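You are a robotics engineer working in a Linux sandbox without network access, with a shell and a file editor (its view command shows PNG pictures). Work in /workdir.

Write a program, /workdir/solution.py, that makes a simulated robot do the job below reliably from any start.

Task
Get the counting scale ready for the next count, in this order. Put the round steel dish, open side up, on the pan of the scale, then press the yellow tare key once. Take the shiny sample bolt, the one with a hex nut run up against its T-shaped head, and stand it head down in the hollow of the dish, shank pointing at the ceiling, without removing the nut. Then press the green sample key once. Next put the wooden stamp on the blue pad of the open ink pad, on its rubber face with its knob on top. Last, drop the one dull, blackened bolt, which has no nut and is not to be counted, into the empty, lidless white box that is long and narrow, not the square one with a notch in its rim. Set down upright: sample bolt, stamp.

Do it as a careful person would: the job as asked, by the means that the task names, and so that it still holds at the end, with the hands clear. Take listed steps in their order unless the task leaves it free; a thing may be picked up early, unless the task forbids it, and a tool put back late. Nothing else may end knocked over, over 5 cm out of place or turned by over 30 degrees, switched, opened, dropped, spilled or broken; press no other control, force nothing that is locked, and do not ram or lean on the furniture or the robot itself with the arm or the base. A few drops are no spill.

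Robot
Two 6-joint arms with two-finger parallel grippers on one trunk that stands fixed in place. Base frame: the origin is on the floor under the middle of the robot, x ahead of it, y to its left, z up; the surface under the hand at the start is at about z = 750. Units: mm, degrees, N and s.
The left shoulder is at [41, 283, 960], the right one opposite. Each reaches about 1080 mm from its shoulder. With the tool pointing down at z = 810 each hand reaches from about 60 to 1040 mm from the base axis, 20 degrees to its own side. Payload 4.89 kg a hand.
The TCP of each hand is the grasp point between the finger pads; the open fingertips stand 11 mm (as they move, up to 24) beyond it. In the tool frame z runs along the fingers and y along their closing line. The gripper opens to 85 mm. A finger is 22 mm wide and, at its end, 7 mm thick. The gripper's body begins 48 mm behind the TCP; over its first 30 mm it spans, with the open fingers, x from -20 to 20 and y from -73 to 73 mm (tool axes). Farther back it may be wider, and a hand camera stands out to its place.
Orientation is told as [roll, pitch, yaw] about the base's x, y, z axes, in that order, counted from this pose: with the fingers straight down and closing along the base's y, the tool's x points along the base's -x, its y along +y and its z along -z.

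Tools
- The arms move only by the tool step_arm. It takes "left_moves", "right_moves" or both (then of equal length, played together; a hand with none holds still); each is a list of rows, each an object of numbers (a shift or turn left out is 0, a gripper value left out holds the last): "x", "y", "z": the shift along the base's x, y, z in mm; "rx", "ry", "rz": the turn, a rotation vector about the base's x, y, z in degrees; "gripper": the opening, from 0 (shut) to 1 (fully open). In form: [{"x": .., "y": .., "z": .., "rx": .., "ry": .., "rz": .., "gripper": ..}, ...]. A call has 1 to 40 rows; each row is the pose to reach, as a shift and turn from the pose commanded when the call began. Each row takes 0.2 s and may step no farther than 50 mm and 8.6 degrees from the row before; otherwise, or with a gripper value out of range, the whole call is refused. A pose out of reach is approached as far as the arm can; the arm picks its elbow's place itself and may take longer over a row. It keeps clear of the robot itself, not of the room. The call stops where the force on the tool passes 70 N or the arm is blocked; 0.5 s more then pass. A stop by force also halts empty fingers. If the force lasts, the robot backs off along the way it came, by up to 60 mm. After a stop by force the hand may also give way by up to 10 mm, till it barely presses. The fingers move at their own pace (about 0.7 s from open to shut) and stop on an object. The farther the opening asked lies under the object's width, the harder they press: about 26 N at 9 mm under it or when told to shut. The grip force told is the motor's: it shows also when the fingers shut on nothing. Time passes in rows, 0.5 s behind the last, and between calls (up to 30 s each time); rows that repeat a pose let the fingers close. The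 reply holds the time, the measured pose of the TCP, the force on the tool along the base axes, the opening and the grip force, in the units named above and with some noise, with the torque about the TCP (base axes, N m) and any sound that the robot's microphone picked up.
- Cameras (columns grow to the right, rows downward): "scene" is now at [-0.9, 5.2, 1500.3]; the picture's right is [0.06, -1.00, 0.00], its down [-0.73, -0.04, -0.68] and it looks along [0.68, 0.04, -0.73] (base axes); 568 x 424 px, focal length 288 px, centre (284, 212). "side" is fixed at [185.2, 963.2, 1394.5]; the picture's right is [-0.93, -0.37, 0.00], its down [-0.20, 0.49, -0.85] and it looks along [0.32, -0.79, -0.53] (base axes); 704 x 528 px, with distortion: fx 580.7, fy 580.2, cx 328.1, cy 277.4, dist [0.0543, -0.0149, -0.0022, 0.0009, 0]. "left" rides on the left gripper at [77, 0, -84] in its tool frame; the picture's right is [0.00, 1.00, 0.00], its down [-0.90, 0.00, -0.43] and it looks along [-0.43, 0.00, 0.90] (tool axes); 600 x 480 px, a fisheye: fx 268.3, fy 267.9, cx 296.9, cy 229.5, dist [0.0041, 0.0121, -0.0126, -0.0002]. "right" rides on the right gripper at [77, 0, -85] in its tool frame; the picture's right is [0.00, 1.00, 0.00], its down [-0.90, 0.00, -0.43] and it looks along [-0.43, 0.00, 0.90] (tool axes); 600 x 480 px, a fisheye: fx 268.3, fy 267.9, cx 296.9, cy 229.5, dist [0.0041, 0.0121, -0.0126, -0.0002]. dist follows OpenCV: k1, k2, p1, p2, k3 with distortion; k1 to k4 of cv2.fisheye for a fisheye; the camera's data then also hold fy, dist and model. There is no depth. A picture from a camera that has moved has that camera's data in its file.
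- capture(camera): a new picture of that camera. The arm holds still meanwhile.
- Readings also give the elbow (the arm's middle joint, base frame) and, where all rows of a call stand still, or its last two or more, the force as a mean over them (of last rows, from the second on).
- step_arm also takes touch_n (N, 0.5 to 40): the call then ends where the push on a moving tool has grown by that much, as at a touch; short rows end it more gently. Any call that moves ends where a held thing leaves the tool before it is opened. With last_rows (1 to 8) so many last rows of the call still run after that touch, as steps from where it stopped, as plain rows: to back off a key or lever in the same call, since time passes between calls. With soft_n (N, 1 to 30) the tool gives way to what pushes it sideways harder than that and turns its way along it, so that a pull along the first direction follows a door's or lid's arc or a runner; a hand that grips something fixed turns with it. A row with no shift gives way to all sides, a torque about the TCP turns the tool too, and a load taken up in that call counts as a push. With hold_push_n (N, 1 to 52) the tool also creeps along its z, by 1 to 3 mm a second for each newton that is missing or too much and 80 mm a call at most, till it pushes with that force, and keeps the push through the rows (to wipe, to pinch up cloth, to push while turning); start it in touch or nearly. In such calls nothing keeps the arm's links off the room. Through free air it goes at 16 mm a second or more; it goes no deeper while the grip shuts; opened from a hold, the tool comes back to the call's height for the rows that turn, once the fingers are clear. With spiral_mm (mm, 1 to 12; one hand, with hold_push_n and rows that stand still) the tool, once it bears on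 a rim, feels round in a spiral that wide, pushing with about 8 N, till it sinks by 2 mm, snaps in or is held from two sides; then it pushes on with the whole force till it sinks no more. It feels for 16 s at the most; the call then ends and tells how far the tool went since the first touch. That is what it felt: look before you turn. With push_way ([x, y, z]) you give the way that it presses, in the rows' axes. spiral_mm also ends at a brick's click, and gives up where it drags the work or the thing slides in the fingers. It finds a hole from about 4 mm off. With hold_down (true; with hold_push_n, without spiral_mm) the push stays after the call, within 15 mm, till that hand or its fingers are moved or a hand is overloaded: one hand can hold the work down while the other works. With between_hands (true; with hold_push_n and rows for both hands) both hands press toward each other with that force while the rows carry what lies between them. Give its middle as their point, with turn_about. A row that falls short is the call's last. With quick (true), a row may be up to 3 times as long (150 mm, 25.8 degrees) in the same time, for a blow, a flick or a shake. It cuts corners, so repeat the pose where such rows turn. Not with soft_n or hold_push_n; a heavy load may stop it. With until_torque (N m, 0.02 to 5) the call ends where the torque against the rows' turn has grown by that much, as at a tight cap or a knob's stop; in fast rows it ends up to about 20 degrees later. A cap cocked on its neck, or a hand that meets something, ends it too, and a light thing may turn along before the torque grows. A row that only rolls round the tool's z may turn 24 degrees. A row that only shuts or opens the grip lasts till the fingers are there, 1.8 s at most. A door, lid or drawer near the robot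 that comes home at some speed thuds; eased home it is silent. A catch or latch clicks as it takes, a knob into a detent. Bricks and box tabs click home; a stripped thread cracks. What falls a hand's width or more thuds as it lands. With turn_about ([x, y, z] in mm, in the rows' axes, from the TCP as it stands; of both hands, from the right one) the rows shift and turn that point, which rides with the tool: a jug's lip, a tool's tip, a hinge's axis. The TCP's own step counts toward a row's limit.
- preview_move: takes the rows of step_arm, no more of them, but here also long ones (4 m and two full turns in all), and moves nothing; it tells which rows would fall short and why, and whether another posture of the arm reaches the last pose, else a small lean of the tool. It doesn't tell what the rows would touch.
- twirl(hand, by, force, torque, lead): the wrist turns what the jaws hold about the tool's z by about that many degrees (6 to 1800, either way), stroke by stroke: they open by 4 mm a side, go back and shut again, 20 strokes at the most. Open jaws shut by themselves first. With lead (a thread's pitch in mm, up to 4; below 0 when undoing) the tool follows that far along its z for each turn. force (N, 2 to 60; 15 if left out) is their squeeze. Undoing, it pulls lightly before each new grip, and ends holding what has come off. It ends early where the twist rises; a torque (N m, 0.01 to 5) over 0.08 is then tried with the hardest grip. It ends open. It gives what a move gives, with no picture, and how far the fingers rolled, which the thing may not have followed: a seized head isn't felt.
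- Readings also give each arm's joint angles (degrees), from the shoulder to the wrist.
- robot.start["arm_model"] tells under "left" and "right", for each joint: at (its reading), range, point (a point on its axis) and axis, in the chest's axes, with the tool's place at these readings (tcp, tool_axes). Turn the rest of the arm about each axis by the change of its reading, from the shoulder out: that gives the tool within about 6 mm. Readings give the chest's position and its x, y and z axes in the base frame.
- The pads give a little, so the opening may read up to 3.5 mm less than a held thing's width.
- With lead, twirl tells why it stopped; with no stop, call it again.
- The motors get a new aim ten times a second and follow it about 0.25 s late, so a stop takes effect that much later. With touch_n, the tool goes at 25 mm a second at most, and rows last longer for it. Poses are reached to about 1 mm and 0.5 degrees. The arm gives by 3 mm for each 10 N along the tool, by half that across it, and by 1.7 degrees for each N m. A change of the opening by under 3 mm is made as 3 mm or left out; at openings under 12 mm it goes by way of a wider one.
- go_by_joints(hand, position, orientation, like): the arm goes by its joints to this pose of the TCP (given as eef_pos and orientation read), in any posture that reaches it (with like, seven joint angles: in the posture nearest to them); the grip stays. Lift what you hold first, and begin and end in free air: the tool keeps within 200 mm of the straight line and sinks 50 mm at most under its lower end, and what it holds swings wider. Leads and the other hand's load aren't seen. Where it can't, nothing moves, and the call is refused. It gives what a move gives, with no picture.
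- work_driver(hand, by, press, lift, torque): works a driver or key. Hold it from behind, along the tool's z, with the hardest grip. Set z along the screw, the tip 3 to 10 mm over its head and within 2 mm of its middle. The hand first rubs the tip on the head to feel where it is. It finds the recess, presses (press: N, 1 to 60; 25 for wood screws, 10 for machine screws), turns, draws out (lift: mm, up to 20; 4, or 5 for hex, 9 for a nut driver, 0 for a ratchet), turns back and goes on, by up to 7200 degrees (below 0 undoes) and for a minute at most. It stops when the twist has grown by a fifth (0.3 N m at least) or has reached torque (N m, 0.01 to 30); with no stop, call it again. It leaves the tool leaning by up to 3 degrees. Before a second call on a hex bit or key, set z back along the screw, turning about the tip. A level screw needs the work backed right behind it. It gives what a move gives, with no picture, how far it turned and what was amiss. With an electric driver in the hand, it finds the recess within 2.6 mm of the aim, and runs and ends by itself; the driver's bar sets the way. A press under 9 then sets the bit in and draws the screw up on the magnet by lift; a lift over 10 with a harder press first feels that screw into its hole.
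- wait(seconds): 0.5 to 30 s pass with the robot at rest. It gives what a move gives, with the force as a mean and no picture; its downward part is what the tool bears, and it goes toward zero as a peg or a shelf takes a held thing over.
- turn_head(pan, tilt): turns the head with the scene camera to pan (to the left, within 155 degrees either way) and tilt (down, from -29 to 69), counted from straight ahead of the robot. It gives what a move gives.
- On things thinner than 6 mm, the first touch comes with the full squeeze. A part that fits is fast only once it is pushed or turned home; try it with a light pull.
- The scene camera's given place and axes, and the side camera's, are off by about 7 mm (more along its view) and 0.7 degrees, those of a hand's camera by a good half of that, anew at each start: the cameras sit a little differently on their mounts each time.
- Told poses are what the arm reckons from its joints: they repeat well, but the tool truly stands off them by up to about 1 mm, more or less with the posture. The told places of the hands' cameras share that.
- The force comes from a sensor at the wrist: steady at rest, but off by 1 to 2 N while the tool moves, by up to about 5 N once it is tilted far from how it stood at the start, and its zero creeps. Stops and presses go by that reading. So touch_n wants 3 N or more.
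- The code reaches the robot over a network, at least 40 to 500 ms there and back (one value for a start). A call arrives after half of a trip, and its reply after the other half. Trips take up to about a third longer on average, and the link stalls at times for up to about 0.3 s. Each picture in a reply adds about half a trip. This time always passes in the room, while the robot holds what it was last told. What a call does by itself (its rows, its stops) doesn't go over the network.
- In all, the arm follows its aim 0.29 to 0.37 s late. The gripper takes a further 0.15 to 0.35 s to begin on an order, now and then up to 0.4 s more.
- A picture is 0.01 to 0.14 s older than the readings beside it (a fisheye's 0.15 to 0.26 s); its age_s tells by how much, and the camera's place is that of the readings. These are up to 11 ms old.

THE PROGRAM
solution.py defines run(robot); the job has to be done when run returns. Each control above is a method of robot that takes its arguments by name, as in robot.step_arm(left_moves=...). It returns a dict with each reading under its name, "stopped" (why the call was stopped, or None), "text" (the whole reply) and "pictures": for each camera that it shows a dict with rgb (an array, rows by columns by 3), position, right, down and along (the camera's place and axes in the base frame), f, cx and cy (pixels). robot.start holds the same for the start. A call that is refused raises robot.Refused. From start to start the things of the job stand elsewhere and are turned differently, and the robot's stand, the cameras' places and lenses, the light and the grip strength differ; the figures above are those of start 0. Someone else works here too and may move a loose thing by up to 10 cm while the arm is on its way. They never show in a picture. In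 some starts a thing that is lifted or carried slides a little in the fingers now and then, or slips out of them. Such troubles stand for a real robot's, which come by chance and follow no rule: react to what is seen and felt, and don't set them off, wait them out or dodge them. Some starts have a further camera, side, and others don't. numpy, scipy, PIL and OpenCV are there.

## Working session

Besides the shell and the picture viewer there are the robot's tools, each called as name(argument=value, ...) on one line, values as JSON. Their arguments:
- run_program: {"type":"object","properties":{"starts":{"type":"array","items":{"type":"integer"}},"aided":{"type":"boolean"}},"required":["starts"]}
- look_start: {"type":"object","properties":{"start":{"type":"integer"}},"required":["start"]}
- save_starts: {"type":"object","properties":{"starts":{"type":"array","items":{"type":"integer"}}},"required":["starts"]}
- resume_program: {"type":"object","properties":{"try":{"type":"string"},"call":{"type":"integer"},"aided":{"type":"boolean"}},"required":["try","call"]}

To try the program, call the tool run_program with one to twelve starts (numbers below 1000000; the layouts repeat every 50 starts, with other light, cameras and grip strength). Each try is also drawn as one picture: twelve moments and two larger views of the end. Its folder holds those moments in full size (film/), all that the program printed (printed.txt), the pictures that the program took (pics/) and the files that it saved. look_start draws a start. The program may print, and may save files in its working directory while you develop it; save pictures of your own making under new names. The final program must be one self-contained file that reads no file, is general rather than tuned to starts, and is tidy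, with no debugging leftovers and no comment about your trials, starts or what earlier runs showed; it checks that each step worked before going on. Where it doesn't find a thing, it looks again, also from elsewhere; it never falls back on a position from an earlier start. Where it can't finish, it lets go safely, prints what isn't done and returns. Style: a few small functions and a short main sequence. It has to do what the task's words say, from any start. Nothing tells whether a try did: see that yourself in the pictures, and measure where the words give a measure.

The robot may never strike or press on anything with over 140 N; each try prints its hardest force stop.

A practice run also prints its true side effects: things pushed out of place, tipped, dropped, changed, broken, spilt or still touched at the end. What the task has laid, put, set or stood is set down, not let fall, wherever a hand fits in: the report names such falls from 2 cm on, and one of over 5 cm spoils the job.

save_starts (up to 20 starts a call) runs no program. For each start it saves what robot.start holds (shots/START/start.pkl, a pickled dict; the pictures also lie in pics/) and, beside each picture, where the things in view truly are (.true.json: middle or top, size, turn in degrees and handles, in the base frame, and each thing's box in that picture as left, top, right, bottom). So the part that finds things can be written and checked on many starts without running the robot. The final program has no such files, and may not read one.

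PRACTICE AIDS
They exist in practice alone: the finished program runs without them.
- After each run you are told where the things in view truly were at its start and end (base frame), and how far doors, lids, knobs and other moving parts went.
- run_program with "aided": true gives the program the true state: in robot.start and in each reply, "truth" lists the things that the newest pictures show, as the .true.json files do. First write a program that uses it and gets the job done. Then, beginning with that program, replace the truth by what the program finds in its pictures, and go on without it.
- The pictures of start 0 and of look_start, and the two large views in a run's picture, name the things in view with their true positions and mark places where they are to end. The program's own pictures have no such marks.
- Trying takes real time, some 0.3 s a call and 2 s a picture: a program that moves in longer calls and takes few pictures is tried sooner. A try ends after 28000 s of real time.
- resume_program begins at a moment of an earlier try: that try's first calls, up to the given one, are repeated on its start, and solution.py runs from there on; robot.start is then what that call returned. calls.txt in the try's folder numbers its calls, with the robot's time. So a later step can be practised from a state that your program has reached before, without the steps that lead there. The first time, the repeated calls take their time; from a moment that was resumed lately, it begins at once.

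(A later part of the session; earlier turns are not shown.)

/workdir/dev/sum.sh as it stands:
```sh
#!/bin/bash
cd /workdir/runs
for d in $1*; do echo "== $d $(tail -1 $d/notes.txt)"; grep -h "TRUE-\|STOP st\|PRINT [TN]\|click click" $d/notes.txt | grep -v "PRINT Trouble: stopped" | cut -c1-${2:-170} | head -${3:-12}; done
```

run_program(starts=[124,155,156,164,165,166,167,168,169,170], aided=true)

```text
start 124: the program ran to its end; ended at 410 s after 282 calls; force stops 0; side effects: none; picture: runs/018_start124/film.png
truly, at the start (base frame, mm): steel parts dish middle [380.0, -12.0, 771.0], turned 95.0 degrees; scale pan top [435.0, -250.0, 812.0], turned -90.0 degrees; tare key middle [321.0, -274.0, 789.0], slid to -0.0 (shut 0.0, open 2.0); sample bolt middle [520.0, 2.0, 757.0], turned 90.0 degrees; dish top [380.0, -12.0, 764.0], turned 95.0 degrees; sample key middle [321.0, -300.0, 789.0], slid to -0.0 (shut 0.0, open 2.0); rubber stamp middle [534.0, 386.0, 789.0], turned 26.0 degrees; ink pad top [310.0, 288.0, 764.0], turned -78.0 degrees; blackened t-bolt middle [306.0, 198.0, 755.0], turned 167.0 degrees; oblong lidless box middle [987.0, 226.0, 800.0], turned -139.0 degrees; shipping carton near flap middle [742.0, -190.0, 1113.0], turned to -0.0 degrees (shut 0.0, open 150.0); scale pan middle [435.0, -250.0, 808.0], turned -90.0 degrees; counting scale middle [405.0, -250.0, 777.0], turned -90.0 degrees; shipping carton right flap middle [858.0, -324.0, 1119.0], turned to -0.0 degrees (shut 0.0, open 150.0); hex nut middle [520.0, 19.0, 759.0], turned 90.0 degrees; clear key middle [321.0, -327.0, 789.0], slid to -0.0 (shut 0.0, open 2.0)
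truly, at the end (base frame, mm): steel parts dish middle [435.0, -250.0, 833.0], turned 98.0 degrees; scale pan top [436.0, -250.0, 812.0], turned -90.0 degrees; tare key middle [321.0, -274.0, 789.0], slid to -0.0 (shut 0.0, open 2.0); sample bolt middle [436.0, -251.0, 854.0], turned -91.0 degrees; dish top [435.0, -250.0, 826.0], turned 98.0 degrees; sample key middle [321.0, -300.0, 789.0], slid to -0.0 (shut 0.0, open 2.0); rubber stamp middle [309.0, 288.0, 803.0], turned 101.0 degrees; ink pad top [310.0, 288.0, 764.0], turned -78.0 degrees; blackened t-bolt middle [1033.0, 221.0, 758.0], turned 174.0 degrees; oblong lidless box middle [987.0, 226.0, 800.0], turned -139.0 degrees; part-filled box left dust flap middle [426.0, -789.0, 865.0], turned to 120.0 degrees (shut 0.0, open 120.0); reject bin middle [410.0, -640.0, 812.0], turned -90.0 degrees; bore gauge middle [350.0, -450.0, 778.0], turned -90.0 degrees; part-filled box lid middle [574.0, -862.0, 948.0], turned to 112.0 degrees (shut 0.0, open 112.0); power key middle [321.0, -353.0, 789.0], slid to -0.0 (shut 0.0, open 2.0); hex nut middle [436.0, -251.0, 837.0], turned -91.0 degrees
truly, parts that move: tare key slides from 0 (shut) to 2 (open) mm: -0 at the start, -0 to 1.5 on the way, -0 at the end; sample key slides from 0 (shut) to 2 (open) mm: -0 at the start, -0 to 1.7 on the way, -0 at the end; shipping carton near flap turns from 0 (shut) to 150 (open) degrees: -0 at the start, -0 to -0 on the way, -0 at the end; shipping carton right flap turns from 0 (shut) to 150 (open) degrees: -0 at the start, -0 to -0 on the way, -0 at the end; clear key slides from 0 (shut) to 2 (open) mm: -0 at the start, -0 to -0 on the way, -0 at the end; power key slides from 0 (shut) to 2 (open) mm: -0 at the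 start, -0 to -0 on the way, -0 at the end; part-filled box left dust flap turns from 0 (shut) to 120 (open) degrees: 120 at the start, 120 to 120 on the way, 120 at the end; part-filled box lid turns from 0 (shut) to 112 (open) degrees: 112 at the start, 112 to 112 on the way, 112 at the end
All steps are done.

start 155: the program ran to its end; ended at 470 s after 292 calls; force stops 0; side effects: none; picture: runs/018_start155/film.png
truly, at the start (base frame, mm): steel parts dish middle [408.0, -59.0, 771.0], turned -39.0 degrees; scale pan top [485.0, -300.0, 812.0], turned -90.0 degrees; tare key middle [371.0, -324.0, 789.0], slid to -0.0 (shut 0.0, open 2.0); sample bolt middle [570.0, -48.0, 757.0], turned 90.0 degrees; dish top [408.0, -59.0, 764.0], turned -39.0 degrees; sample key middle [371.0, -350.0, 789.0], slid to -0.0 (shut 0.0, open 2.0); rubber stamp middle [404.0, 478.0, 789.0], turned 19.0 degrees; ink pad top [392.0, 392.0, 764.0], turned 174.0 degrees; blackened t-bolt middle [513.0, 251.0, 755.0], turned -6.0 degrees; oblong lidless box middle [1037.0, 176.0, 800.0], turned -139.0 degrees; shipping carton near flap middle [792.0, -240.0, 1113.0], turned to -0.0 degrees (shut 0.0, open 150.0); scale pan middle [485.0, -300.0, 808.0], turned -90.0 degrees; counting scale middle [455.0, -300.0, 777.0], turned -90.0 degrees; clear key middle [371.0, -377.0, 789.0], slid to -0.0 (shut 0.0, open 2.0); power key middle [371.0, -403.0, 789.0], slid to -0.0 (shut 0.0, open 2.0); shipping carton right flap middle [908.0, -374.0, 1119.0], turned to -0.0 degrees (shut 0.0, open 150.0)
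truly, at the end (base frame, mm): steel parts dish middle [486.0, -300.0, 833.0], turned -39.0 degrees; scale pan top [485.0, -300.0, 812.0], turned -90.0 degrees; tare key middle [371.0, -324.0, 789.0], slid to -0.0 (shut 0.0, open 2.0); sample bolt middle [488.0, -300.0, 854.0], turned -90.0 degrees; dish top [486.0, -300.0, 826.0], turned -39.0 degrees; sample key middle [371.0, -350.0, 789.0], slid to -0.0 (shut 0.0, open 2.0); rubber stamp middle [389.0, 392.0, 803.0], turned -5.0 degrees; ink pad top [392.0, 392.0, 764.0], turned 174.0 degrees; blackened t-bolt middle [1040.0, 175.0, 758.0], turned -6.0 degrees; oblong lidless box middle [1037.0, 176.0, 800.0], turned -139.0 degrees; bore gauge middle [400.0, -500.0, 778.0], turned -90.0 degrees; reject bin middle [460.0, -690.0, 812.0], turned -90.0 degrees; power key middle [371.0, -403.0, 789.0], slid to -0.0 (shut 0.0, open 2.0); part-filled box left dust flap middle [476.0, -839.0, 865.0], turned to 120.0 degrees (shut 0.0, open 120.0); clear key middle [371.0, -377.0, 789.0], slid to -0.0 (shut 0.0, open 2.0); hex nut middle [488.0, -300.0, 837.0], turned -90.0 degrees
truly, parts that move: tare key slides from 0 (shut) to 2 (open) mm: -0 at the start, -0 to 1.8 on the way, -0 at the end; sample key slides from 0 (shut) to 2 (open) mm: -0 at the start, -0 to 1.9 on the way, -0 at the end; shipping carton near flap turns from 0 (shut) to 150 (open) degrees: -0 at the start, -0 to -0 on the way, -0 at the end; clear key slides from 0 (shut) to 2 (open) mm: -0 at the start, -0 to -0 on the way, -0 at the end; power key slides from 0 (shut) to 2 (open) mm: -0 at the start, -0 to -0 on the way, -0 at the end; shipping carton right flap turns from 0 (shut) to 150 (open) degrees: -0 at the start, -0 to -0 on the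 way, -0 at the end; part-filled box left dust flap turns from 0 (shut) to 120 (open) degrees: 120 at the start, 120 to 120 on the way, 120 at the end; oblong lidless box dust flap turns from 0 (shut) to 124 (open) degrees: 124 at the start, 124 to 124 on the way, 124 at the end
All steps are done.

start 156: the program ran to its end; ended at 410 s after 271 calls; force stops 0; side effects: none; picture: runs/018_start156/film.png
truly, at the start (base frame, mm): steel parts dish middle [360.0, 99.0, 771.0], turned 176.0 degrees; scale pan top [435.0, -200.0, 812.0], turned -90.0 degrees; tare key middle [321.0, -224.0, 789.0], slid to -0.0 (shut 0.0, open 2.0); sample bolt middle [520.0, 52.0, 757.0], turned 90.0 degrees; dish top [360.0, 99.0, 764.0], turned 176.0 degrees; sample key middle [321.0, -250.0, 789.0], slid to -0.0 (shut 0.0, open 2.0); rubber stamp middle [504.0, 243.0, 789.0], turned -57.0 degrees; ink pad top [346.0, 355.0, 764.0], turned -35.0 degrees; blackened t-bolt middle [563.0, 393.0, 755.0], turned 89.0 degrees; oblong lidless box middle [987.0, 276.0, 800.0], turned -139.0 degrees; shipping carton near flap middle [742.0, -140.0, 1113.0], turned to -0.0 degrees (shut 0.0, open 150.0); scale pan middle [435.0, -200.0, 808.0], turned -90.0 degrees; t-bolt middle [772.0, 485.0, 755.0], turned 82.0 degrees; t-bolt middle [773.0, 378.0, 755.0], turned 70.0 degrees; t-bolt middle [798.0, 425.0, 755.0], turned -72.0 degrees; counting scale middle [405.0, -200.0, 777.0], turned -90.0 degrees
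truly, at the end (base frame, mm): steel parts dish middle [438.0, -200.0, 833.0], turned 177.0 degrees; scale pan top [435.0, -200.0, 812.0], turned -90.0 degrees; tare key middle [321.0, -224.0, 789.0], slid to -0.0 (shut 0.0, open 2.0); sample bolt middle [435.0, -199.0, 854.0], turned -90.0 degrees; dish top [438.0, -200.0, 826.0], turned 177.0 degrees; sample key middle [321.0, -250.0, 789.0], slid to -0.0 (shut 0.0, open 2.0); rubber stamp middle [344.0, 358.0, 803.0], turned -35.0 degrees; ink pad top [346.0, 355.0, 764.0], turned -35.0 degrees; blackened t-bolt middle [991.0, 273.0, 758.0], turned 0.0 degrees; oblong lidless box middle [988.0, 276.0, 800.0], turned -139.0 degrees; part-filled box left dust flap middle [426.0, -739.0, 865.0], turned to 120.0 degrees (shut 0.0, open 120.0); part-filled box lid middle [574.0, -812.0, 948.0], turned to 112.0 degrees (shut 0.0, open 112.0); reject bin middle [410.0, -590.0, 812.0], turned -90.0 degrees; bore gauge middle [350.0, -400.0, 778.0], turned -90.0 degrees; ink pad middle [367.0, 385.0, 758.0], turned -35.0 degrees; part-filled box right dust flap middle [434.0, -900.0, 866.0], turned to 115.0 degrees (shut 0.0, open 115.0)
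truly, parts that move: tare key slides from 0 (shut) to 2 (open) mm: -0 at the start, -0 to 1.5 on the way, -0 at the end; sample key slides from 0 (shut) to 2 (open) mm: -0 at the start, -0 to 1.7 on the way, -0 at the end; shipping carton near flap turns from 0 (shut) to 150 (open) degrees: -0 at the start, -0 to -0 on the way, -0 at the end; part-filled box left dust flap turns from 0 (shut) to 120 (open) degrees: 120 at the start, 120 to 120 on the way, 120 at the end; part-filled box lid turns from 0 (shut) to 112 (open) degrees: 112 at the start, 112 to 112 on the way, 112 at the end; part-filled box right dust flap turns from 0 (shut) to 115 (open) degrees: 115 at the start, 115 to 115 on the way, 115 at the end; power key slides from 0 (shut) to 2 (open) mm: -0 at the start, -0 to -0 on the way, -0 at the end; clear key slides from 0 (shut) to 2 (open) mm: -0 at the start, -0 to -0 on the way, -0 at the end
All steps are done.

start 164: the program ran to its end; ended at 486 s after 278 calls; force stops 0; side effects: none; picture: runs/018_start164/film.png
truly, at the start (base frame, mm): steel parts dish middle [440.0, -46.0, 771.0], turned 179.0 degrees; scale pan top [485.0, -300.0, 812.0], turned -90.0 degrees; tare key middle [371.0, -324.0, 789.0], slid to -0.0 (shut 0.0, open 2.0); sample bolt middle [570.0, -48.0, 757.0], turned 90.0 degrees; dish top [440.0, -46.0, 764.0], turned 179.0 degrees; sample key middle [371.0, -350.0, 789.0], slid to -0.0 (shut 0.0, open 2.0); rubber stamp middle [407.0, 117.0, 789.0], turned -117.0 degrees; ink pad top [371.0, 288.0, 764.0], turned -72.0 degrees; blackened t-bolt middle [622.0, 318.0, 755.0], turned -89.0 degrees; oblong lidless box middle [1037.0, 176.0, 800.0], turned -139.0 degrees; shipping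 carton near flap middle [792.0, -240.0, 1113.0], turned to -0.0 degrees (shut 0.0, open 150.0); shipping carton right flap middle [908.0, -374.0, 1119.0], turned to -0.0 degrees (shut 0.0, open 150.0); scale pan middle [485.0, -300.0, 808.0], turned -90.0 degrees; free end of the plastic sheet middle [804.0, 239.0, 752.0], its own corners [[659.0, 612.0, 750.0], [757.0, 33.0, 751.0], [1031.0, -16.0, 750.0], [798.0, 592.0, 751.0]], 100% lying open; t-bolt middle [823.0, 278.0, 755.0], turned 70.0 degrees; counting scale middle [455.0, -300.0, 777.0], turned -90.0 degrees
truly, at the end (base frame, mm): steel parts dish middle [487.0, -300.0, 833.0], turned -165.0 degrees; scale pan top [485.0, -300.0, 812.0], turned -90.0 degrees; tare key middle [371.0, -324.0, 789.0], slid to -0.0 (shut 0.0, open 2.0); sample bolt middle [489.0, -301.0, 854.0], turned -90.0 degrees; dish top [487.0, -300.0, 826.0], turned -165.0 degrees; sample key middle [371.0, -350.0, 789.0], slid to -0.0 (shut 0.0, open 2.0); rubber stamp middle [373.0, 283.0, 803.0], turned -72.0 degrees; ink pad top [371.0, 288.0, 764.0], turned -72.0 degrees; blackened t-bolt middle [1040.0, 174.0, 758.0], turned 175.0 degrees; oblong lidless box middle [1037.0, 176.0, 800.0], turned -139.0 degrees; bore gauge middle [400.0, -500.0, 778.0], turned -90.0 degrees; reject bin middle [460.0, -690.0, 812.0], turned -90.0 degrees; power key middle [371.0, -403.0, 789.0], slid to -0.0 (shut 0.0, open 2.0); part-filled box left dust flap middle [476.0, -839.0, 865.0], turned to 120.0 degrees (shut 0.0, open 120.0); clear key middle [371.0, -377.0, 789.0], slid to -0.0 (shut 0.0, open 2.0); hex nut middle [489.0, -301.0, 837.0], turned -90.0 degrees
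truly, parts that move: tare key slides from 0 (shut) to 2 (open) mm: -0 at the start, -0 to 2 on the way, -0 at the end; sample key slides from 0 (shut) to 2 (open) mm: -0 at the start, -0 to 1.5 on the way, -0 at the end; shipping carton near flap turns from 0 (shut) to 150 (open) degrees: -0 at the start, -0 to -0 on the way, -0 at the end; shipping carton right flap turns from 0 (shut) to 150 (open) degrees: -0 at the start, -0 to -0 on the way, -0 at the end; clear key slides from 0 (shut) to 2 (open) mm: -0 at the start, -0 to -0 on the way, -0 at the end; power key slides from 0 (shut) to 2 (open) mm: -0 at the start, -0 to -0 on the way, -0 at the end; part-filled box left dust flap turns from 0 (shut) to 120 (open) degrees: 120 at the start, 120 to 120 on the way, 120 at the end; oblong lidless box dust flap turns from 0 (shut) to 124 (open) degrees: 124 at the start, 124 to 124 on the way, 124 at the end
All steps are done.

start 165: the program ran to its end; ended at 2556 s after 2075 calls; force stops 0; side effects: stamp tipped; picture: runs/018_start165/film.png
truly, at the start (base frame, mm): steel parts dish middle [377.0, 114.0, 771.0], turned -53.0 degrees; scale pan top [435.0, -200.0, 812.0], turned -90.0 degrees; tare key middle [321.0, -224.0, 789.0], slid to -0.0 (shut 0.0, open 2.0); sample bolt middle [520.0, 52.0, 757.0], turned 90.0 degrees; dish top [377.0, 114.0, 764.0], turned -53.0 degrees; sample key middle [321.0, -250.0, 789.0], slid to -0.0 (shut 0.0, open 2.0); rubber stamp middle [511.0, 570.0, 789.0], turned 102.0 degrees; ink pad top [402.0, 331.0, 764.0], turned 72.0 degrees; blackened t-bolt middle [520.0, 299.0, 755.0], turned -68.0 degrees; oblong lidless box middle [987.0, 276.0, 800.0], turned -139.0 degrees; shipping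 carton near flap middle [742.0, -140.0, 1113.0], turned to -0.0 degrees (shut 0.0, open 150.0); scale pan middle [435.0, -200.0, 808.0], turned -90.0 degrees; counting scale middle [405.0, -200.0, 777.0], turned -90.0 degrees; hex nut middle [520.0, 69.0, 759.0], turned 90.0 degrees; ink pad middle [367.0, 342.0, 758.0], turned 72.0 degrees; shipping carton right flap middle [858.0, -274.0, 1119.0], turned to -0.0 degrees (shut 0.0, open 150.0)
truly, at the end (base frame, mm): steel parts dish middle [437.0, -201.0, 833.0], turned -51.0 degrees; scale pan top [435.0, -200.0, 812.0], turned -90.0 degrees; tare key middle [321.0, -224.0, 789.0], slid to -0.0 (shut 0.0, open 2.0); sample bolt middle [434.0, -199.0, 854.0], turned -90.0 degrees; dish top [437.0, -201.0, 826.0], turned -51.0 degrees; sample key middle [321.0, -250.0, 789.0], slid to -0.0 (shut 0.0, open 2.0); rubber stamp middle [480.0, 340.0, 769.0], turned 117.0 degrees; ink pad top [402.0, 333.0, 764.0], turned 72.0 degrees; blackened t-bolt middle [520.0, 299.0, 755.0], turned -68.0 degrees; oblong lidless box middle [987.0, 276.0, 800.0], turned -139.0 degrees; part-filled box left dust flap middle [426.0, -739.0, 865.0], turned to 120.0 degrees (shut 0.0, open 120.0); part-filled box lid middle [573.0, -813.0, 948.0], turned to 112.0 degrees (shut 0.0, open 112.0); reject bin middle [410.0, -590.0, 812.0], turned -90.0 degrees; bore gauge middle [350.0, -400.0, 778.0], turned -90.0 degrees; part-filled box right dust flap middle [434.0, -900.0, 866.0], turned to 115.0 degrees (shut 0.0, open 115.0); part-filled box middle [430.0, -820.0, 802.0], turned -87.0 degrees
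truly, parts that move: tare key slides from 0 (shut) to 2 (open) mm: -0 at the start, -0 to 2 on the way, -0 at the end; sample key slides from 0 (shut) to 2 (open) mm: -0 at the start, -0 to 2 on the way, -0 at the end; shipping carton near flap turns from 0 (shut) to 150 (open) degrees: -0 at the start, -0 to -0 on the way, -0 at the end; shipping carton right flap turns from 0 (shut) to 150 (open) degrees: -0 at the start, -0 to -0 on the way, -0 at the end; part-filled box left dust flap turns from 0 (shut) to 120 (open) degrees: 120 at the start, 120 to 120 on the way, 120 at the end; part-filled box lid turns from 0 (shut) to 112 (open) degrees: 112 at the start, 112 to 112 on the way, 112 at the end; part-filled box right dust flap turns from 0 (shut) to 115 (open) degrees: 115 at the start, 115 to 115 on the way, 115 at the end; power key slides from 0 (shut) to 2 (open) mm: -0 at the start, -0 to -0 on the way, -0 at the end
Trouble: the stamp is not properly between the fingers
Trouble: the stamp is not where it was seen
Trouble: the hand has no room or no reach there
Trouble: the hand has no room or no reach there
Trouble: the stamp is not properly between the fingers
Trouble: the stamp is not where it was seen
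Trouble: the stamp is not where it was seen
Not done: putting the stamp on the ink pad; dropping the blackened bolt into the box

start 166: the program ran to its end; ended at 386 s after 266 calls; force stops 0; side effects: none; picture: runs/018_start166/film.png
truly, at the start (base frame, mm): steel parts dish middle [380.0, 107.0, 771.0], turned -179.0 degrees; scale pan top [435.0, -250.0, 812.0], turned -90.0 degrees; tare key middle [321.0, -274.0, 789.0], slid to -0.0 (shut 0.0, open 2.0); sample bolt middle [520.0, 2.0, 757.0], turned 90.0 degrees; dish top [380.0, 107.0, 764.0], turned -179.0 degrees; sample key middle [321.0, -300.0, 789.0], slid to -0.0 (shut 0.0, open 2.0); rubber stamp middle [389.0, 520.0, 789.0], turned 52.0 degrees; ink pad top [379.0, 283.0, 764.0], turned 99.0 degrees; blackened t-bolt middle [538.0, 126.0, 755.0], turned -119.0 degrees; oblong lidless box middle [987.0, 226.0, 800.0], turned -139.0 degrees; shipping carton near flap middle [742.0, -190.0, 1113.0], turned to -0.0 degrees (shut 0.0, open 150.0); t-bolt middle [773.0, 328.0, 755.0], turned 70.0 degrees; free end of the plastic sheet middle [754.0, 289.0, 752.0], its own corners [[609.0, 662.0, 750.0], [707.0, 83.0, 751.0], [981.0, 35.0, 750.0], [748.0, 643.0, 751.0]], 100% lying open; t-bolt middle [772.0, 435.0, 755.0], turned 82.0 degrees; t-bolt middle [798.0, 375.0, 755.0], turned -72.0 degrees; t-bolt middle [808.0, 453.0, 755.0], turned 97.0 degrees
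truly, at the end (base frame, mm): steel parts dish middle [434.0, -249.0, 833.0], turned -179.0 degrees; scale pan top [435.0, -250.0, 812.0], turned -90.0 degrees; tare key middle [321.0, -274.0, 789.0], slid to -0.0 (shut 0.0, open 2.0); sample bolt middle [436.0, -259.0, 854.0], turned -89.0 degrees; dish top [434.0, -249.0, 826.0], turned -179.0 degrees; sample key middle [321.0, -300.0, 789.0], slid to -0.0 (shut 0.0, open 2.0); rubber stamp middle [380.0, 281.0, 803.0], turned 99.0 degrees; ink pad top [379.0, 283.0, 764.0], turned 99.0 degrees; blackened t-bolt middle [986.0, 225.0, 758.0], turned 175.0 degrees; oblong lidless box middle [987.0, 226.0, 800.0], turned -139.0 degrees; part-filled box left dust flap middle [426.0, -789.0, 865.0], turned to 120.0 degrees (shut 0.0, open 120.0); reject bin middle [410.0, -640.0, 812.0], turned -90.0 degrees; part-filled box lid middle [574.0, -862.0, 948.0], turned to 112.0 degrees (shut 0.0, open 112.0); bore gauge middle [350.0, -450.0, 778.0], turned -90.0 degrees; power key middle [321.0, -353.0, 789.0], slid to -0.0 (shut 0.0, open 2.0); hex nut middle [436.0, -259.0, 837.0], turned -89.0 degrees
truly, parts that move: tare key slides from 0 (shut) to 2 (open) mm: -0 at the start, -0 to 1.5 on the way, -0 at the end; sample key slides from 0 (shut) to 2 (open) mm: -0 at the start, -0 to 1.6 on the way, -0 at the end; shipping carton near flap turns from 0 (shut) to 150 (open) degrees: -0 at the start, -0 to -0 on the way, -0 at the end; part-filled box left dust flap turns from 0 (shut) to 120 (open) degrees: 120 at the start, 120 to 120 on the way, 120 at the end; part-filled box lid turns from 0 (shut) to 112 (open) degrees: 112 at the start, 112 to 112 on the way, 112 at the end; power key slides from 0 (shut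) to 2 (open) mm: -0 at the start, -0 to -0 on the way, -0 at the end; clear key slides from 0 (shut) to 2 (open) mm: -0 at the start, -0 to -0 on the way, -0 at the end; oblong lidless box dust flap turns from 0 (shut) to 124 (open) degrees: 124 at the start, 124 to 124 on the way, 124 at the end
All steps are done.

start 167: the program ran to its end; ended at 408 s after 266 calls; force stops 0; side effects: none; picture: runs/018_start167/film.png
truly, at the start (base frame, mm): steel parts dish middle [359.0, -14.0, 771.0], turned -24.0 degrees; scale pan top [435.0, -250.0, 812.0], turned -90.0 degrees; tare key middle [321.0, -274.0, 789.0], slid to -0.0 (shut 0.0, open 2.0); sample bolt middle [520.0, 2.0, 757.0], turned 90.0 degrees; dish top [359.0, -14.0, 764.0], turned -24.0 degrees; sample key middle [321.0, -300.0, 789.0], slid to -0.0 (shut 0.0, open 2.0); rubber stamp middle [472.0, 303.0, 789.0], turned 92.0 degrees; ink pad top [321.0, 253.0, 764.0], turned -121.0 degrees; blackened t-bolt middle [502.0, 219.0, 755.0], turned 54.0 degrees; oblong lidless box middle [987.0, 226.0, 800.0], turned -139.0 degrees; shipping carton near flap middle [742.0, -190.0, 1113.0], turned to -0.0 degrees (shut 0.0, open 150.0); scale pan middle [435.0, -250.0, 808.0], turned -90.0 degrees; counting scale middle [405.0, -250.0, 777.0], turned -90.0 degrees; t-bolt middle [772.0, 435.0, 755.0], turned 82.0 degrees; t-bolt middle [773.0, 328.0, 755.0], turned 70.0 degrees; t-bolt middle [798.0, 375.0, 755.0], turned -72.0 degrees
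truly, at the end (base frame, mm): steel parts dish middle [435.0, -250.0, 833.0], turned -25.0 degrees; scale pan top [436.0, -250.0, 812.0], turned -90.0 degrees; tare key middle [321.0, -274.0, 789.0], slid to -0.0 (shut 0.0, open 2.0); sample bolt middle [436.0, -253.0, 854.0], turned -90.0 degrees; dish top [435.0, -250.0, 826.0], turned -25.0 degrees; sample key middle [321.0, -300.0, 789.0], slid to -0.0 (shut 0.0, open 2.0); rubber stamp middle [320.0, 249.0, 803.0], turned -123.0 degrees; ink pad top [321.0, 253.0, 764.0], turned -121.0 degrees; blackened t-bolt middle [991.0, 225.0, 758.0], turned -3.0 degrees; oblong lidless box middle [987.0, 226.0, 800.0], turned -139.0 degrees; part-filled box left dust flap middle [426.0, -789.0, 865.0], turned to 120.0 degrees (shut 0.0, open 120.0); reject bin middle [410.0, -640.0, 812.0], turned -90.0 degrees; bore gauge middle [350.0, -450.0, 778.0], turned -90.0 degrees; part-filled box lid middle [574.0, -862.0, 948.0], turned to 112.0 degrees (shut 0.0, open 112.0); power key middle [321.0, -353.0, 789.0], slid to -0.0 (shut 0.0, open 2.0); hex nut middle [436.0, -253.0, 837.0], turned -90.0 degrees
truly, parts that move: tare key slides from 0 (shut) to 2 (open) mm: -0 at the start, -0 to 2 on the way, -0 at the end; sample key slides from 0 (shut) to 2 (open) mm: -0 at the start, -0 to 1.6 on the way, -0 at the end; shipping carton near flap turns from 0 (shut) to 150 (open) degrees: -0 at the start, -0 to -0 on the way, -0 at the end; part-filled box left dust flap turns from 0 (shut) to 120 (open) degrees: 120 at the start, 120 to 120 on the way, 120 at the end; part-filled box lid turns from 0 (shut) to 112 (open) degrees: 112 at the start, 112 to 112 on the way, 112 at the end; power key slides from 0 (shut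) to 2 (open) mm: -0 at the start, -0 to -0 on the way, -0 at the end; clear key slides from 0 (shut) to 2 (open) mm: -0 at the start, -0 to -0 on the way, -0 at the end; oblong lidless box dust flap turns from 0 (shut) to 124 (open) degrees: 124 at the start, 124 to 124 on the way, 124 at the end
All steps are done.

start 168: the program ran to its end; ended at 393 s after 266 calls; force stops 0; side effects: none; picture: runs/018_start168/film.png
truly, at the start (base frame, mm): steel parts dish middle [370.0, -5.0, 771.0], turned 96.0 degrees; scale pan top [435.0, -250.0, 812.0], turned -90.0 degrees; tare key middle [321.0, -274.0, 789.0], slid to -0.0 (shut 0.0, open 2.0); sample bolt middle [520.0, 2.0, 757.0], turned 90.0 degrees; dish top [370.0, -5.0, 764.0], turned 96.0 degrees; sample key middle [321.0, -300.0, 789.0], slid to -0.0 (shut 0.0, open 2.0); rubber stamp middle [464.0, 134.0, 789.0], turned 173.0 degrees; ink pad top [396.0, 456.0, 764.0], turned -103.0 degrees; blackened t-bolt middle [412.0, 227.0, 755.0], turned 138.0 degrees; oblong lidless box middle [987.0, 226.0, 800.0], turned -139.0 degrees; shipping carton near flap middle [742.0, -190.0, 1113.0], turned to -0.0 degrees (shut 0.0, open 150.0); shipping carton right flap middle [858.0, -324.0, 1119.0], turned to -0.0 degrees (shut 0.0, open 150.0); scale pan middle [435.0, -250.0, 808.0], turned -90.0 degrees; shipping carton left flap middle [915.0, -149.0, 1119.0], turned to -0.0 degrees (shut 0.0, open 150.0); counting scale middle [405.0, -250.0, 777.0], turned -90.0 degrees; shipping carton middle [886.0, -237.0, 933.0], turned -108.0 degrees
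truly, at the end (base frame, mm): steel parts dish middle [437.0, -251.0, 833.0], turned 97.0 degrees; scale pan top [435.0, -250.0, 812.0], turned -90.0 degrees; tare key middle [321.0, -274.0, 789.0], slid to -0.0 (shut 0.0, open 2.0); sample bolt middle [438.0, -251.0, 854.0], turned -89.0 degrees; dish top [437.0, -251.0, 826.0], turned 97.0 degrees; sample key middle [321.0, -300.0, 789.0], slid to -0.0 (shut 0.0, open 2.0); rubber stamp middle [395.0, 453.0, 803.0], turned -104.0 degrees; ink pad top [396.0, 456.0, 764.0], turned -103.0 degrees; blackened t-bolt middle [986.0, 222.0, 758.0], turned 176.0 degrees; oblong lidless box middle [987.0, 226.0, 800.0], turned -139.0 degrees; part-filled box left dust flap middle [426.0, -789.0, 865.0], turned to 120.0 degrees (shut 0.0, open 120.0); reject bin middle [410.0, -640.0, 812.0], turned -90.0 degrees; bore gauge middle [350.0, -450.0, 778.0], turned -90.0 degrees; part-filled box lid middle [573.0, -863.0, 948.0], turned to 112.0 degrees (shut 0.0, open 112.0); ink pad middle [431.0, 448.0, 758.0], turned -103.0 degrees; power key middle [321.0, -353.0, 789.0], slid to -0.0 (shut 0.0, open 2.0)
truly, parts that move: tare key slides from 0 (shut) to 2 (open) mm: -0 at the start, -0 to 1.5 on the way, -0 at the end; sample key slides from 0 (shut) to 2 (open) mm: -0 at the start, -0 to 2 on the way, -0 at the end; shipping carton near flap turns from 0 (shut) to 150 (open) degrees: -0 at the start, -0 to -0 on the way, -0 at the end; shipping carton right flap turns from 0 (shut) to 150 (open) degrees: -0 at the start, -0 to -0 on the way, -0 at the end; shipping carton left flap turns from 0 (shut) to 150 (open) degrees: -0 at the start, -0 to -0 on the way, -0 at the end; clear key slides from 0 (shut) to 2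 (open) mm: -0 at the start, -0 to -0 on the way, -0 at the end; power key slides from 0 (shut) to 2 (open) mm: -0 at the start, -0 to -0 on the way, -0 at the end; part-filled box left dust flap turns from 0 (shut) to 120 (open) degrees: 120 at the start, 120 to 120 on the way, 120 at the end
All steps are done.

start 169: the program ran to its end; ended at 442 s after 311 calls; force stops 0; side effects: none; picture: runs/018_start169/film.png
truly, at the start (base frame, mm): steel parts dish middle [356.0, 89.0, 771.0], turned -10.0 degrees; scale pan top [435.0, -250.0, 812.0], turned -90.0 degrees; tare key middle [321.0, -274.0, 789.0], slid to -0.0 (shut 0.0, open 2.0); sample bolt middle [520.0, 2.0, 757.0], turned 90.0 degrees; dish top [356.0, 89.0, 764.0], turned -10.0 degrees; sample key middle [321.0, -300.0, 789.0], slid to -0.0 (shut 0.0, open 2.0); rubber stamp middle [542.0, 284.0, 789.0], turned -154.0 degrees; ink pad top [402.0, 319.0, 764.0], turned 165.0 degrees; blackened t-bolt middle [503.0, 91.0, 755.0], turned 100.0 degrees; oblong lidless box middle [987.0, 226.0, 800.0], turned -139.0 degrees; shipping carton near flap middle [742.0, -190.0, 1113.0], turned to -0.0 degrees (shut 0.0, open 150.0); shipping carton right flap middle [858.0, -324.0, 1119.0], turned to -0.0 degrees (shut 0.0, open 150.0); shipping carton left flap middle [915.0, -149.0, 1119.0], turned to -0.0 degrees (shut 0.0, open 150.0); ink pad middle [393.0, 284.0, 758.0], turned 165.0 degrees; scale pan middle [435.0, -250.0, 808.0], turned -90.0 degrees; shipping carton middle [886.0, -237.0, 933.0], turned -108.0 degrees
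truly, at the end (base frame, mm): steel parts dish middle [437.0, -249.0, 833.0], turned -7.0 degrees; scale pan top [435.0, -250.0, 812.0], turned -90.0 degrees; tare key middle [321.0, -274.0, 789.0], slid to -0.0 (shut 0.0, open 2.0); sample bolt middle [434.0, -244.0, 854.0], turned -90.0 degrees; dish top [437.0, -249.0, 826.0], turned -7.0 degrees; sample key middle [321.0, -300.0, 789.0], slid to -0.0 (shut 0.0, open 2.0); rubber stamp middle [399.0, 319.0, 803.0], turned 164.0 degrees; ink pad top [402.0, 319.0, 764.0], turned 165.0 degrees; blackened t-bolt middle [984.0, 225.0, 758.0], turned 176.0 degrees; oblong lidless box middle [987.0, 226.0, 800.0], turned -139.0 degrees; part-filled box left dust flap middle [426.0, -789.0, 865.0], turned to 120.0 degrees (shut 0.0, open 120.0); reject bin middle [410.0, -640.0, 812.0], turned -90.0 degrees; bore gauge middle [350.0, -450.0, 778.0], turned -90.0 degrees; part-filled box lid middle [573.0, -863.0, 948.0], turned to 112.0 degrees (shut 0.0, open 112.0); power key middle [321.0, -353.0, 789.0], slid to -0.0 (shut 0.0, open 2.0); clear key middle [321.0, -327.0, 789.0], slid to -0.0 (shut 0.0, open 2.0)
truly, parts that move: tare key slides from 0 (shut) to 2 (open) mm: -0 at the start, -0 to 1.7 on the way, -0 at the end; sample key slides from 0 (shut) to 2 (open) mm: -0 at the start, -0 to 2 on the way, -0 at the end; shipping carton near flap turns from 0 (shut) to 150 (open) degrees: -0 at the start, -0 to -0 on the way, -0 at the end; shipping carton right flap turns from 0 (shut) to 150 (open) degrees: -0 at the start, -0 to -0 on the way, -0 at the end; shipping carton left flap turns from 0 (shut) to 150 (open) degrees: -0 at the start, -0 to -0 on the way, -0 at the end; clear key slides from 0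 (shut) to 2 (open) mm: -0 at the start, -0 to -0 on the way, -0 at the end; part-filled box left dust flap turns from 0 (shut) to 120 (open) degrees: 120 at the start, 120 to 120 on the way, 120 at the end; part-filled box lid turns from 0 (shut) to 112 (open) degrees: 112 at the start, 112 to 112 on the way, 112 at the end
Trouble: the stamp did not come to rest where it should
All steps are done.

start 170: the program ran to its end; ended at 469 s after 324 calls; force stops 0; side effects: none; picture: runs/018_start170/film.png
truly, at the start (base frame, mm): steel parts dish middle [384.0, 117.0, 771.0], turned 177.0 degrees; scale pan top [435.0, -250.0, 812.0], turned -90.0 degrees; tare key middle [321.0, -274.0, 789.0], slid to -0.0 (shut 0.0, open 2.0); sample bolt middle [520.0, 2.0, 757.0], turned 90.0 degrees; dish top [384.0, 117.0, 764.0], turned 177.0 degrees; sample key middle [321.0, -300.0, 789.0], slid to -0.0 (shut 0.0, open 2.0); rubber stamp middle [493.0, 510.0, 789.0], turned -57.0 degrees; ink pad top [317.0, 435.0, 764.0], turned -62.0 degrees; blackened t-bolt middle [410.0, 303.0, 755.0], turned -159.0 degrees; oblong lidless box middle [987.0, 226.0, 800.0], turned -139.0 degrees; shipping carton near flap middle [742.0, -190.0, 1113.0], turned to -0.0 degrees (shut 0.0, open 150.0); scale pan middle [435.0, -250.0, 808.0], turned -90.0 degrees; shipping carton right flap middle [858.0, -324.0, 1119.0], turned to -0.0 degrees (shut 0.0, open 150.0); shipping carton left flap middle [915.0, -149.0, 1119.0], turned to -0.0 degrees (shut 0.0, open 150.0); free end of the plastic sheet middle [754.0, 289.0, 752.0], its own corners [[609.0, 662.0, 750.0], [707.0, 83.0, 751.0], [981.0, 35.0, 750.0], [748.0, 643.0, 751.0]], 100% lying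 open; counting scale middle [405.0, -250.0, 777.0], turned -90.0 degrees
truly, at the end (base frame, mm): steel parts dish middle [436.0, -250.0, 833.0], turned 180.0 degrees; scale pan top [435.0, -250.0, 812.0], turned -90.0 degrees; tare key middle [321.0, -274.0, 789.0], slid to -0.0 (shut 0.0, open 2.0); sample bolt middle [439.0, -253.0, 854.0], turned -89.0 degrees; dish top [436.0, -250.0, 826.0], turned 180.0 degrees; sample key middle [321.0, -300.0, 789.0], slid to -0.0 (shut 0.0, open 2.0); rubber stamp middle [317.0, 438.0, 803.0], turned -59.0 degrees; ink pad top [317.0, 435.0, 764.0], turned -62.0 degrees; blackened t-bolt middle [983.0, 228.0, 758.0], turned 176.0 degrees; oblong lidless box middle [987.0, 226.0, 800.0], turned -139.0 degrees; part-filled box left dust flap middle [426.0, -789.0, 865.0], turned to 120.0 degrees (shut 0.0, open 120.0); reject bin middle [410.0, -640.0, 812.0], turned -90.0 degrees; bore gauge middle [350.0, -450.0, 778.0], turned -90.0 degrees; part-filled box lid middle [574.0, -862.0, 948.0], turned to 112.0 degrees (shut 0.0, open 112.0); ink pad middle [349.0, 452.0, 758.0], turned -62.0 degrees; power key middle [321.0, -353.0, 789.0], slid to -0.0 (shut 0.0, open 2.0)
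truly, parts that move: tare key slides from 0 (shut) to 2 (open) mm: -0 at the start, -0 to 1.3 on the way, -0 at the end; sample key slides from 0 (shut) to 2 (open) mm: -0 at the start, -0 to 1.8 on the way, -0 at the end; shipping carton near flap turns from 0 (shut) to 150 (open) degrees: -0 at the start, -0 to -0 on the way, -0 at the end; shipping carton right flap turns from 0 (shut) to 150 (open) degrees: -0 at the start, -0 to -0 on the way, -0 at the end; shipping carton left flap turns from 0 (shut) to 150 (open) degrees: -0 at the start, -0 to -0 on the way, -0 at the end; part-filled box left dust flap turns from 0 (shut) to 120 (open) degrees: 120 at the start, 120 to 120 on the way, 120 at the end; part-filled box lid turns from 0 (shut) to 112 (open) degrees: 112 at the start, 112 to 112 on the way, 112 at the end; power key slides from 0 (shut) to 2 (open) mm: -0 at the start, -0 to -0 on the way, -0 at the end
All steps are done.
```

```bash
cd /workdir/dev; ./sum.sh 018 170 14; grep -A14 "took stamp" ../runs/018_start165/notes.txt | head -24 | cut -c1-200; grep -h "sample_stands\|hover dish.*z812" ../runs/018_start166/notes.txt
```

```text
== 018_start124   410 cpu 23
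   94 TRUE-MOVED steel parts dish [380. -12. 771.] 95.0 -> [408.  42. 771.] 93.0 tilt 0 hand [379.6, 73.3, 825.4]
   95 TRUE-MOVED steel parts dish [408.  42. 771.] 93.0 -> [415.  56. 771.] 93.0 tilt 0 hand [379.5, 73.5, 825.4]
  389 TRUE-SLID blackened t-bolt [2.3 0.  1. ] at [988. 224. 849.] tilt 56 w 9.9
== 018_start155   470 cpu 27
  115 TRUE-MOVED steel parts dish [408. -59. 771.] -39.0 -> [408. -62. 771.] -39.0 tilt 0 hand [407.8, 10.6, 792.5]
  432 TRUE-MOVED blackened t-bolt [513. 251. 755.] -6.0 -> [512. 248. 755.] -7.0 tilt 0 hand [516.3, 247.6, 774.8]
== 018_start156   410 cpu 25
== 018_start164   486 cpu 26
== 018_start165  2556 cpu 369
  292 TRUE-SLID rubber stamp [15.6 14.2 -2. ] at [420. 344. 809.] tilt 12 w 0.0
  292 STOP stopped in row 18 (left hand): the held thing left the tool; the commanded pose is now the measured one [] [401.2, 332.2, 837.0] 0.0
  292 PRINT Trouble: the stamp is not properly between the fingers
  833 PRINT Trouble: the stamp is not where it was seen
 1064 PRINT Trouble: the hand has no room or no reach there
 1202 PRINT Trouble: the hand has no room or no reach there
 1350 PRINT Trouble: the stamp is not properly between the fingers
 1907 PRINT Trouble: the stamp is not where it was seen
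 2447 PRINT Trouble: the stamp is not where it was seen
 2550 PRINT Not done: putting the stamp on the ink pad; dropping the blackened bolt into the box
== 018_start166   386 cpu 23
== 018_start167   407 cpu 23
== 018_start168   393 cpu 23
  100 TRUE-MOVED steel parts dish [370.  -5. 771.] 96.0 -> [371.  -8. 771.] 97.0 tilt 0 hand [369.3, 64.0, 792.4]
== 018_start169   442 cpu 28
  100 TRUE-MOVED steel parts dish [356.  89. 771.] -10.0 -> [359.  87. 772.] -8.0 tilt 1 hand [357.6, 158.9, 792.8]
  280 TRUE-SLID rubber stamp [-1.4 -4.3 10. ] at [403. 315. 815.] tilt 9 w 28.0
  286 PRINT Trouble: the stamp did not come to rest where it should
== 018_start170   469 cpu 33
  104 TRUE-MOVED steel parts dish [384. 117. 771.] 177.0 -> [387. 116. 772.] 180.0 tilt 1 hand [384.4, 188.2, 793.2]
  110 TRUE-SLID steel parts dish [-0.3  0.1  3.1] at [ 435. -251.  853.] tilt 1 w 2.7
  192 TRUE-SLID sample bolt [-2.4  0.1  1.6] at [ 437. -250.  928.] tilt 6 w 9.9
  280 took stamp 28.5
  286 hover ink pad err [-0.3  1.2] a0 z750 s0.56 spin -108 pic 26
  292 TRUE-SLID rubber stamp [15.6 14.2 -2. ] at [420. 344. 809.] tilt 12 w 0.0
  292 STOP stopped in row 18 (left hand): the held thing left the tool; the commanded pose is now the measured one [] [401.2, 332.2, 837.0] 0.0
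  292 feel left True [-0.5 -0.  19. ] 
  292 PRINT Trouble: the stamp is not properly between the fingers
  311 find ink pad err [-0.5 -2. ] a1 z750 s0.94 pic 28
  420 PREVIEW left hand would fall short: row 15 (row 15: joint 3 at its end (1 is at the shoulder); short by 10.0 mm and 1.0 degrees; no clear posture reaches the last pose from here)
  420 PREVIEW left hand would fall short: row 15 (row 15: joint 3 at its end (1 is at the shoulder); short by 38.0 mm and 2.0 degrees; no clear posture reaches the last pose from here)
  420 PREVIEW left hand would fall short: row 14, 15 (row 14: joint 3 at its end (1 is at the shoulder); short by 27.0 mm and 1.0 degrees; no clear posture reaches the last pose from here)
  425 find stamp err [-3.   1.8] a84 z750 s0.49 pic 46
  502 PREVIEW left hand would fall short: row 15 (row 15: joint 3 at its end (1 is at the shoulder); short by 5.0 mm and 0.0 degrees; no clear posture reaches the last pose from here)
  502 PREVIEW left hand would fall short: row 15 (row 15: joint 3 at its end (1 is at the shoulder); short by 31.0 mm and 1.0 degrees; no clear posture reaches the last pose from here)
  502 PREVIEW left hand would fall short: row 14, 15 (row 14: joint 3 at its end (1 is at the shoulder); short by 19.0 mm and 1.0 degrees; no clear posture reaches the last pose from here)
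  516 PREVIEW left hand would fall short: row 15 (row 15: joint 3 at its end (1 is at the shoulder); short by 12.0 mm and 0.0 degrees; no clear posture reaches the last pose from here)
  187 hover dish err [ 2.7 -3.5] a-0 z812 s0.47 spin -89 pic 14
  202 sample_stands [ 0.  -0.7  0. ] 2.0 0.49 true tilt 0 pic 15
  207 sample_stands [1.4 4.2 0. ] -2.0 0.38 true tilt 0 pic 16
  214 sample_stands [ 0.7 -4.9  0. ] 2.0 0.59 true tilt 0 pic 17
```

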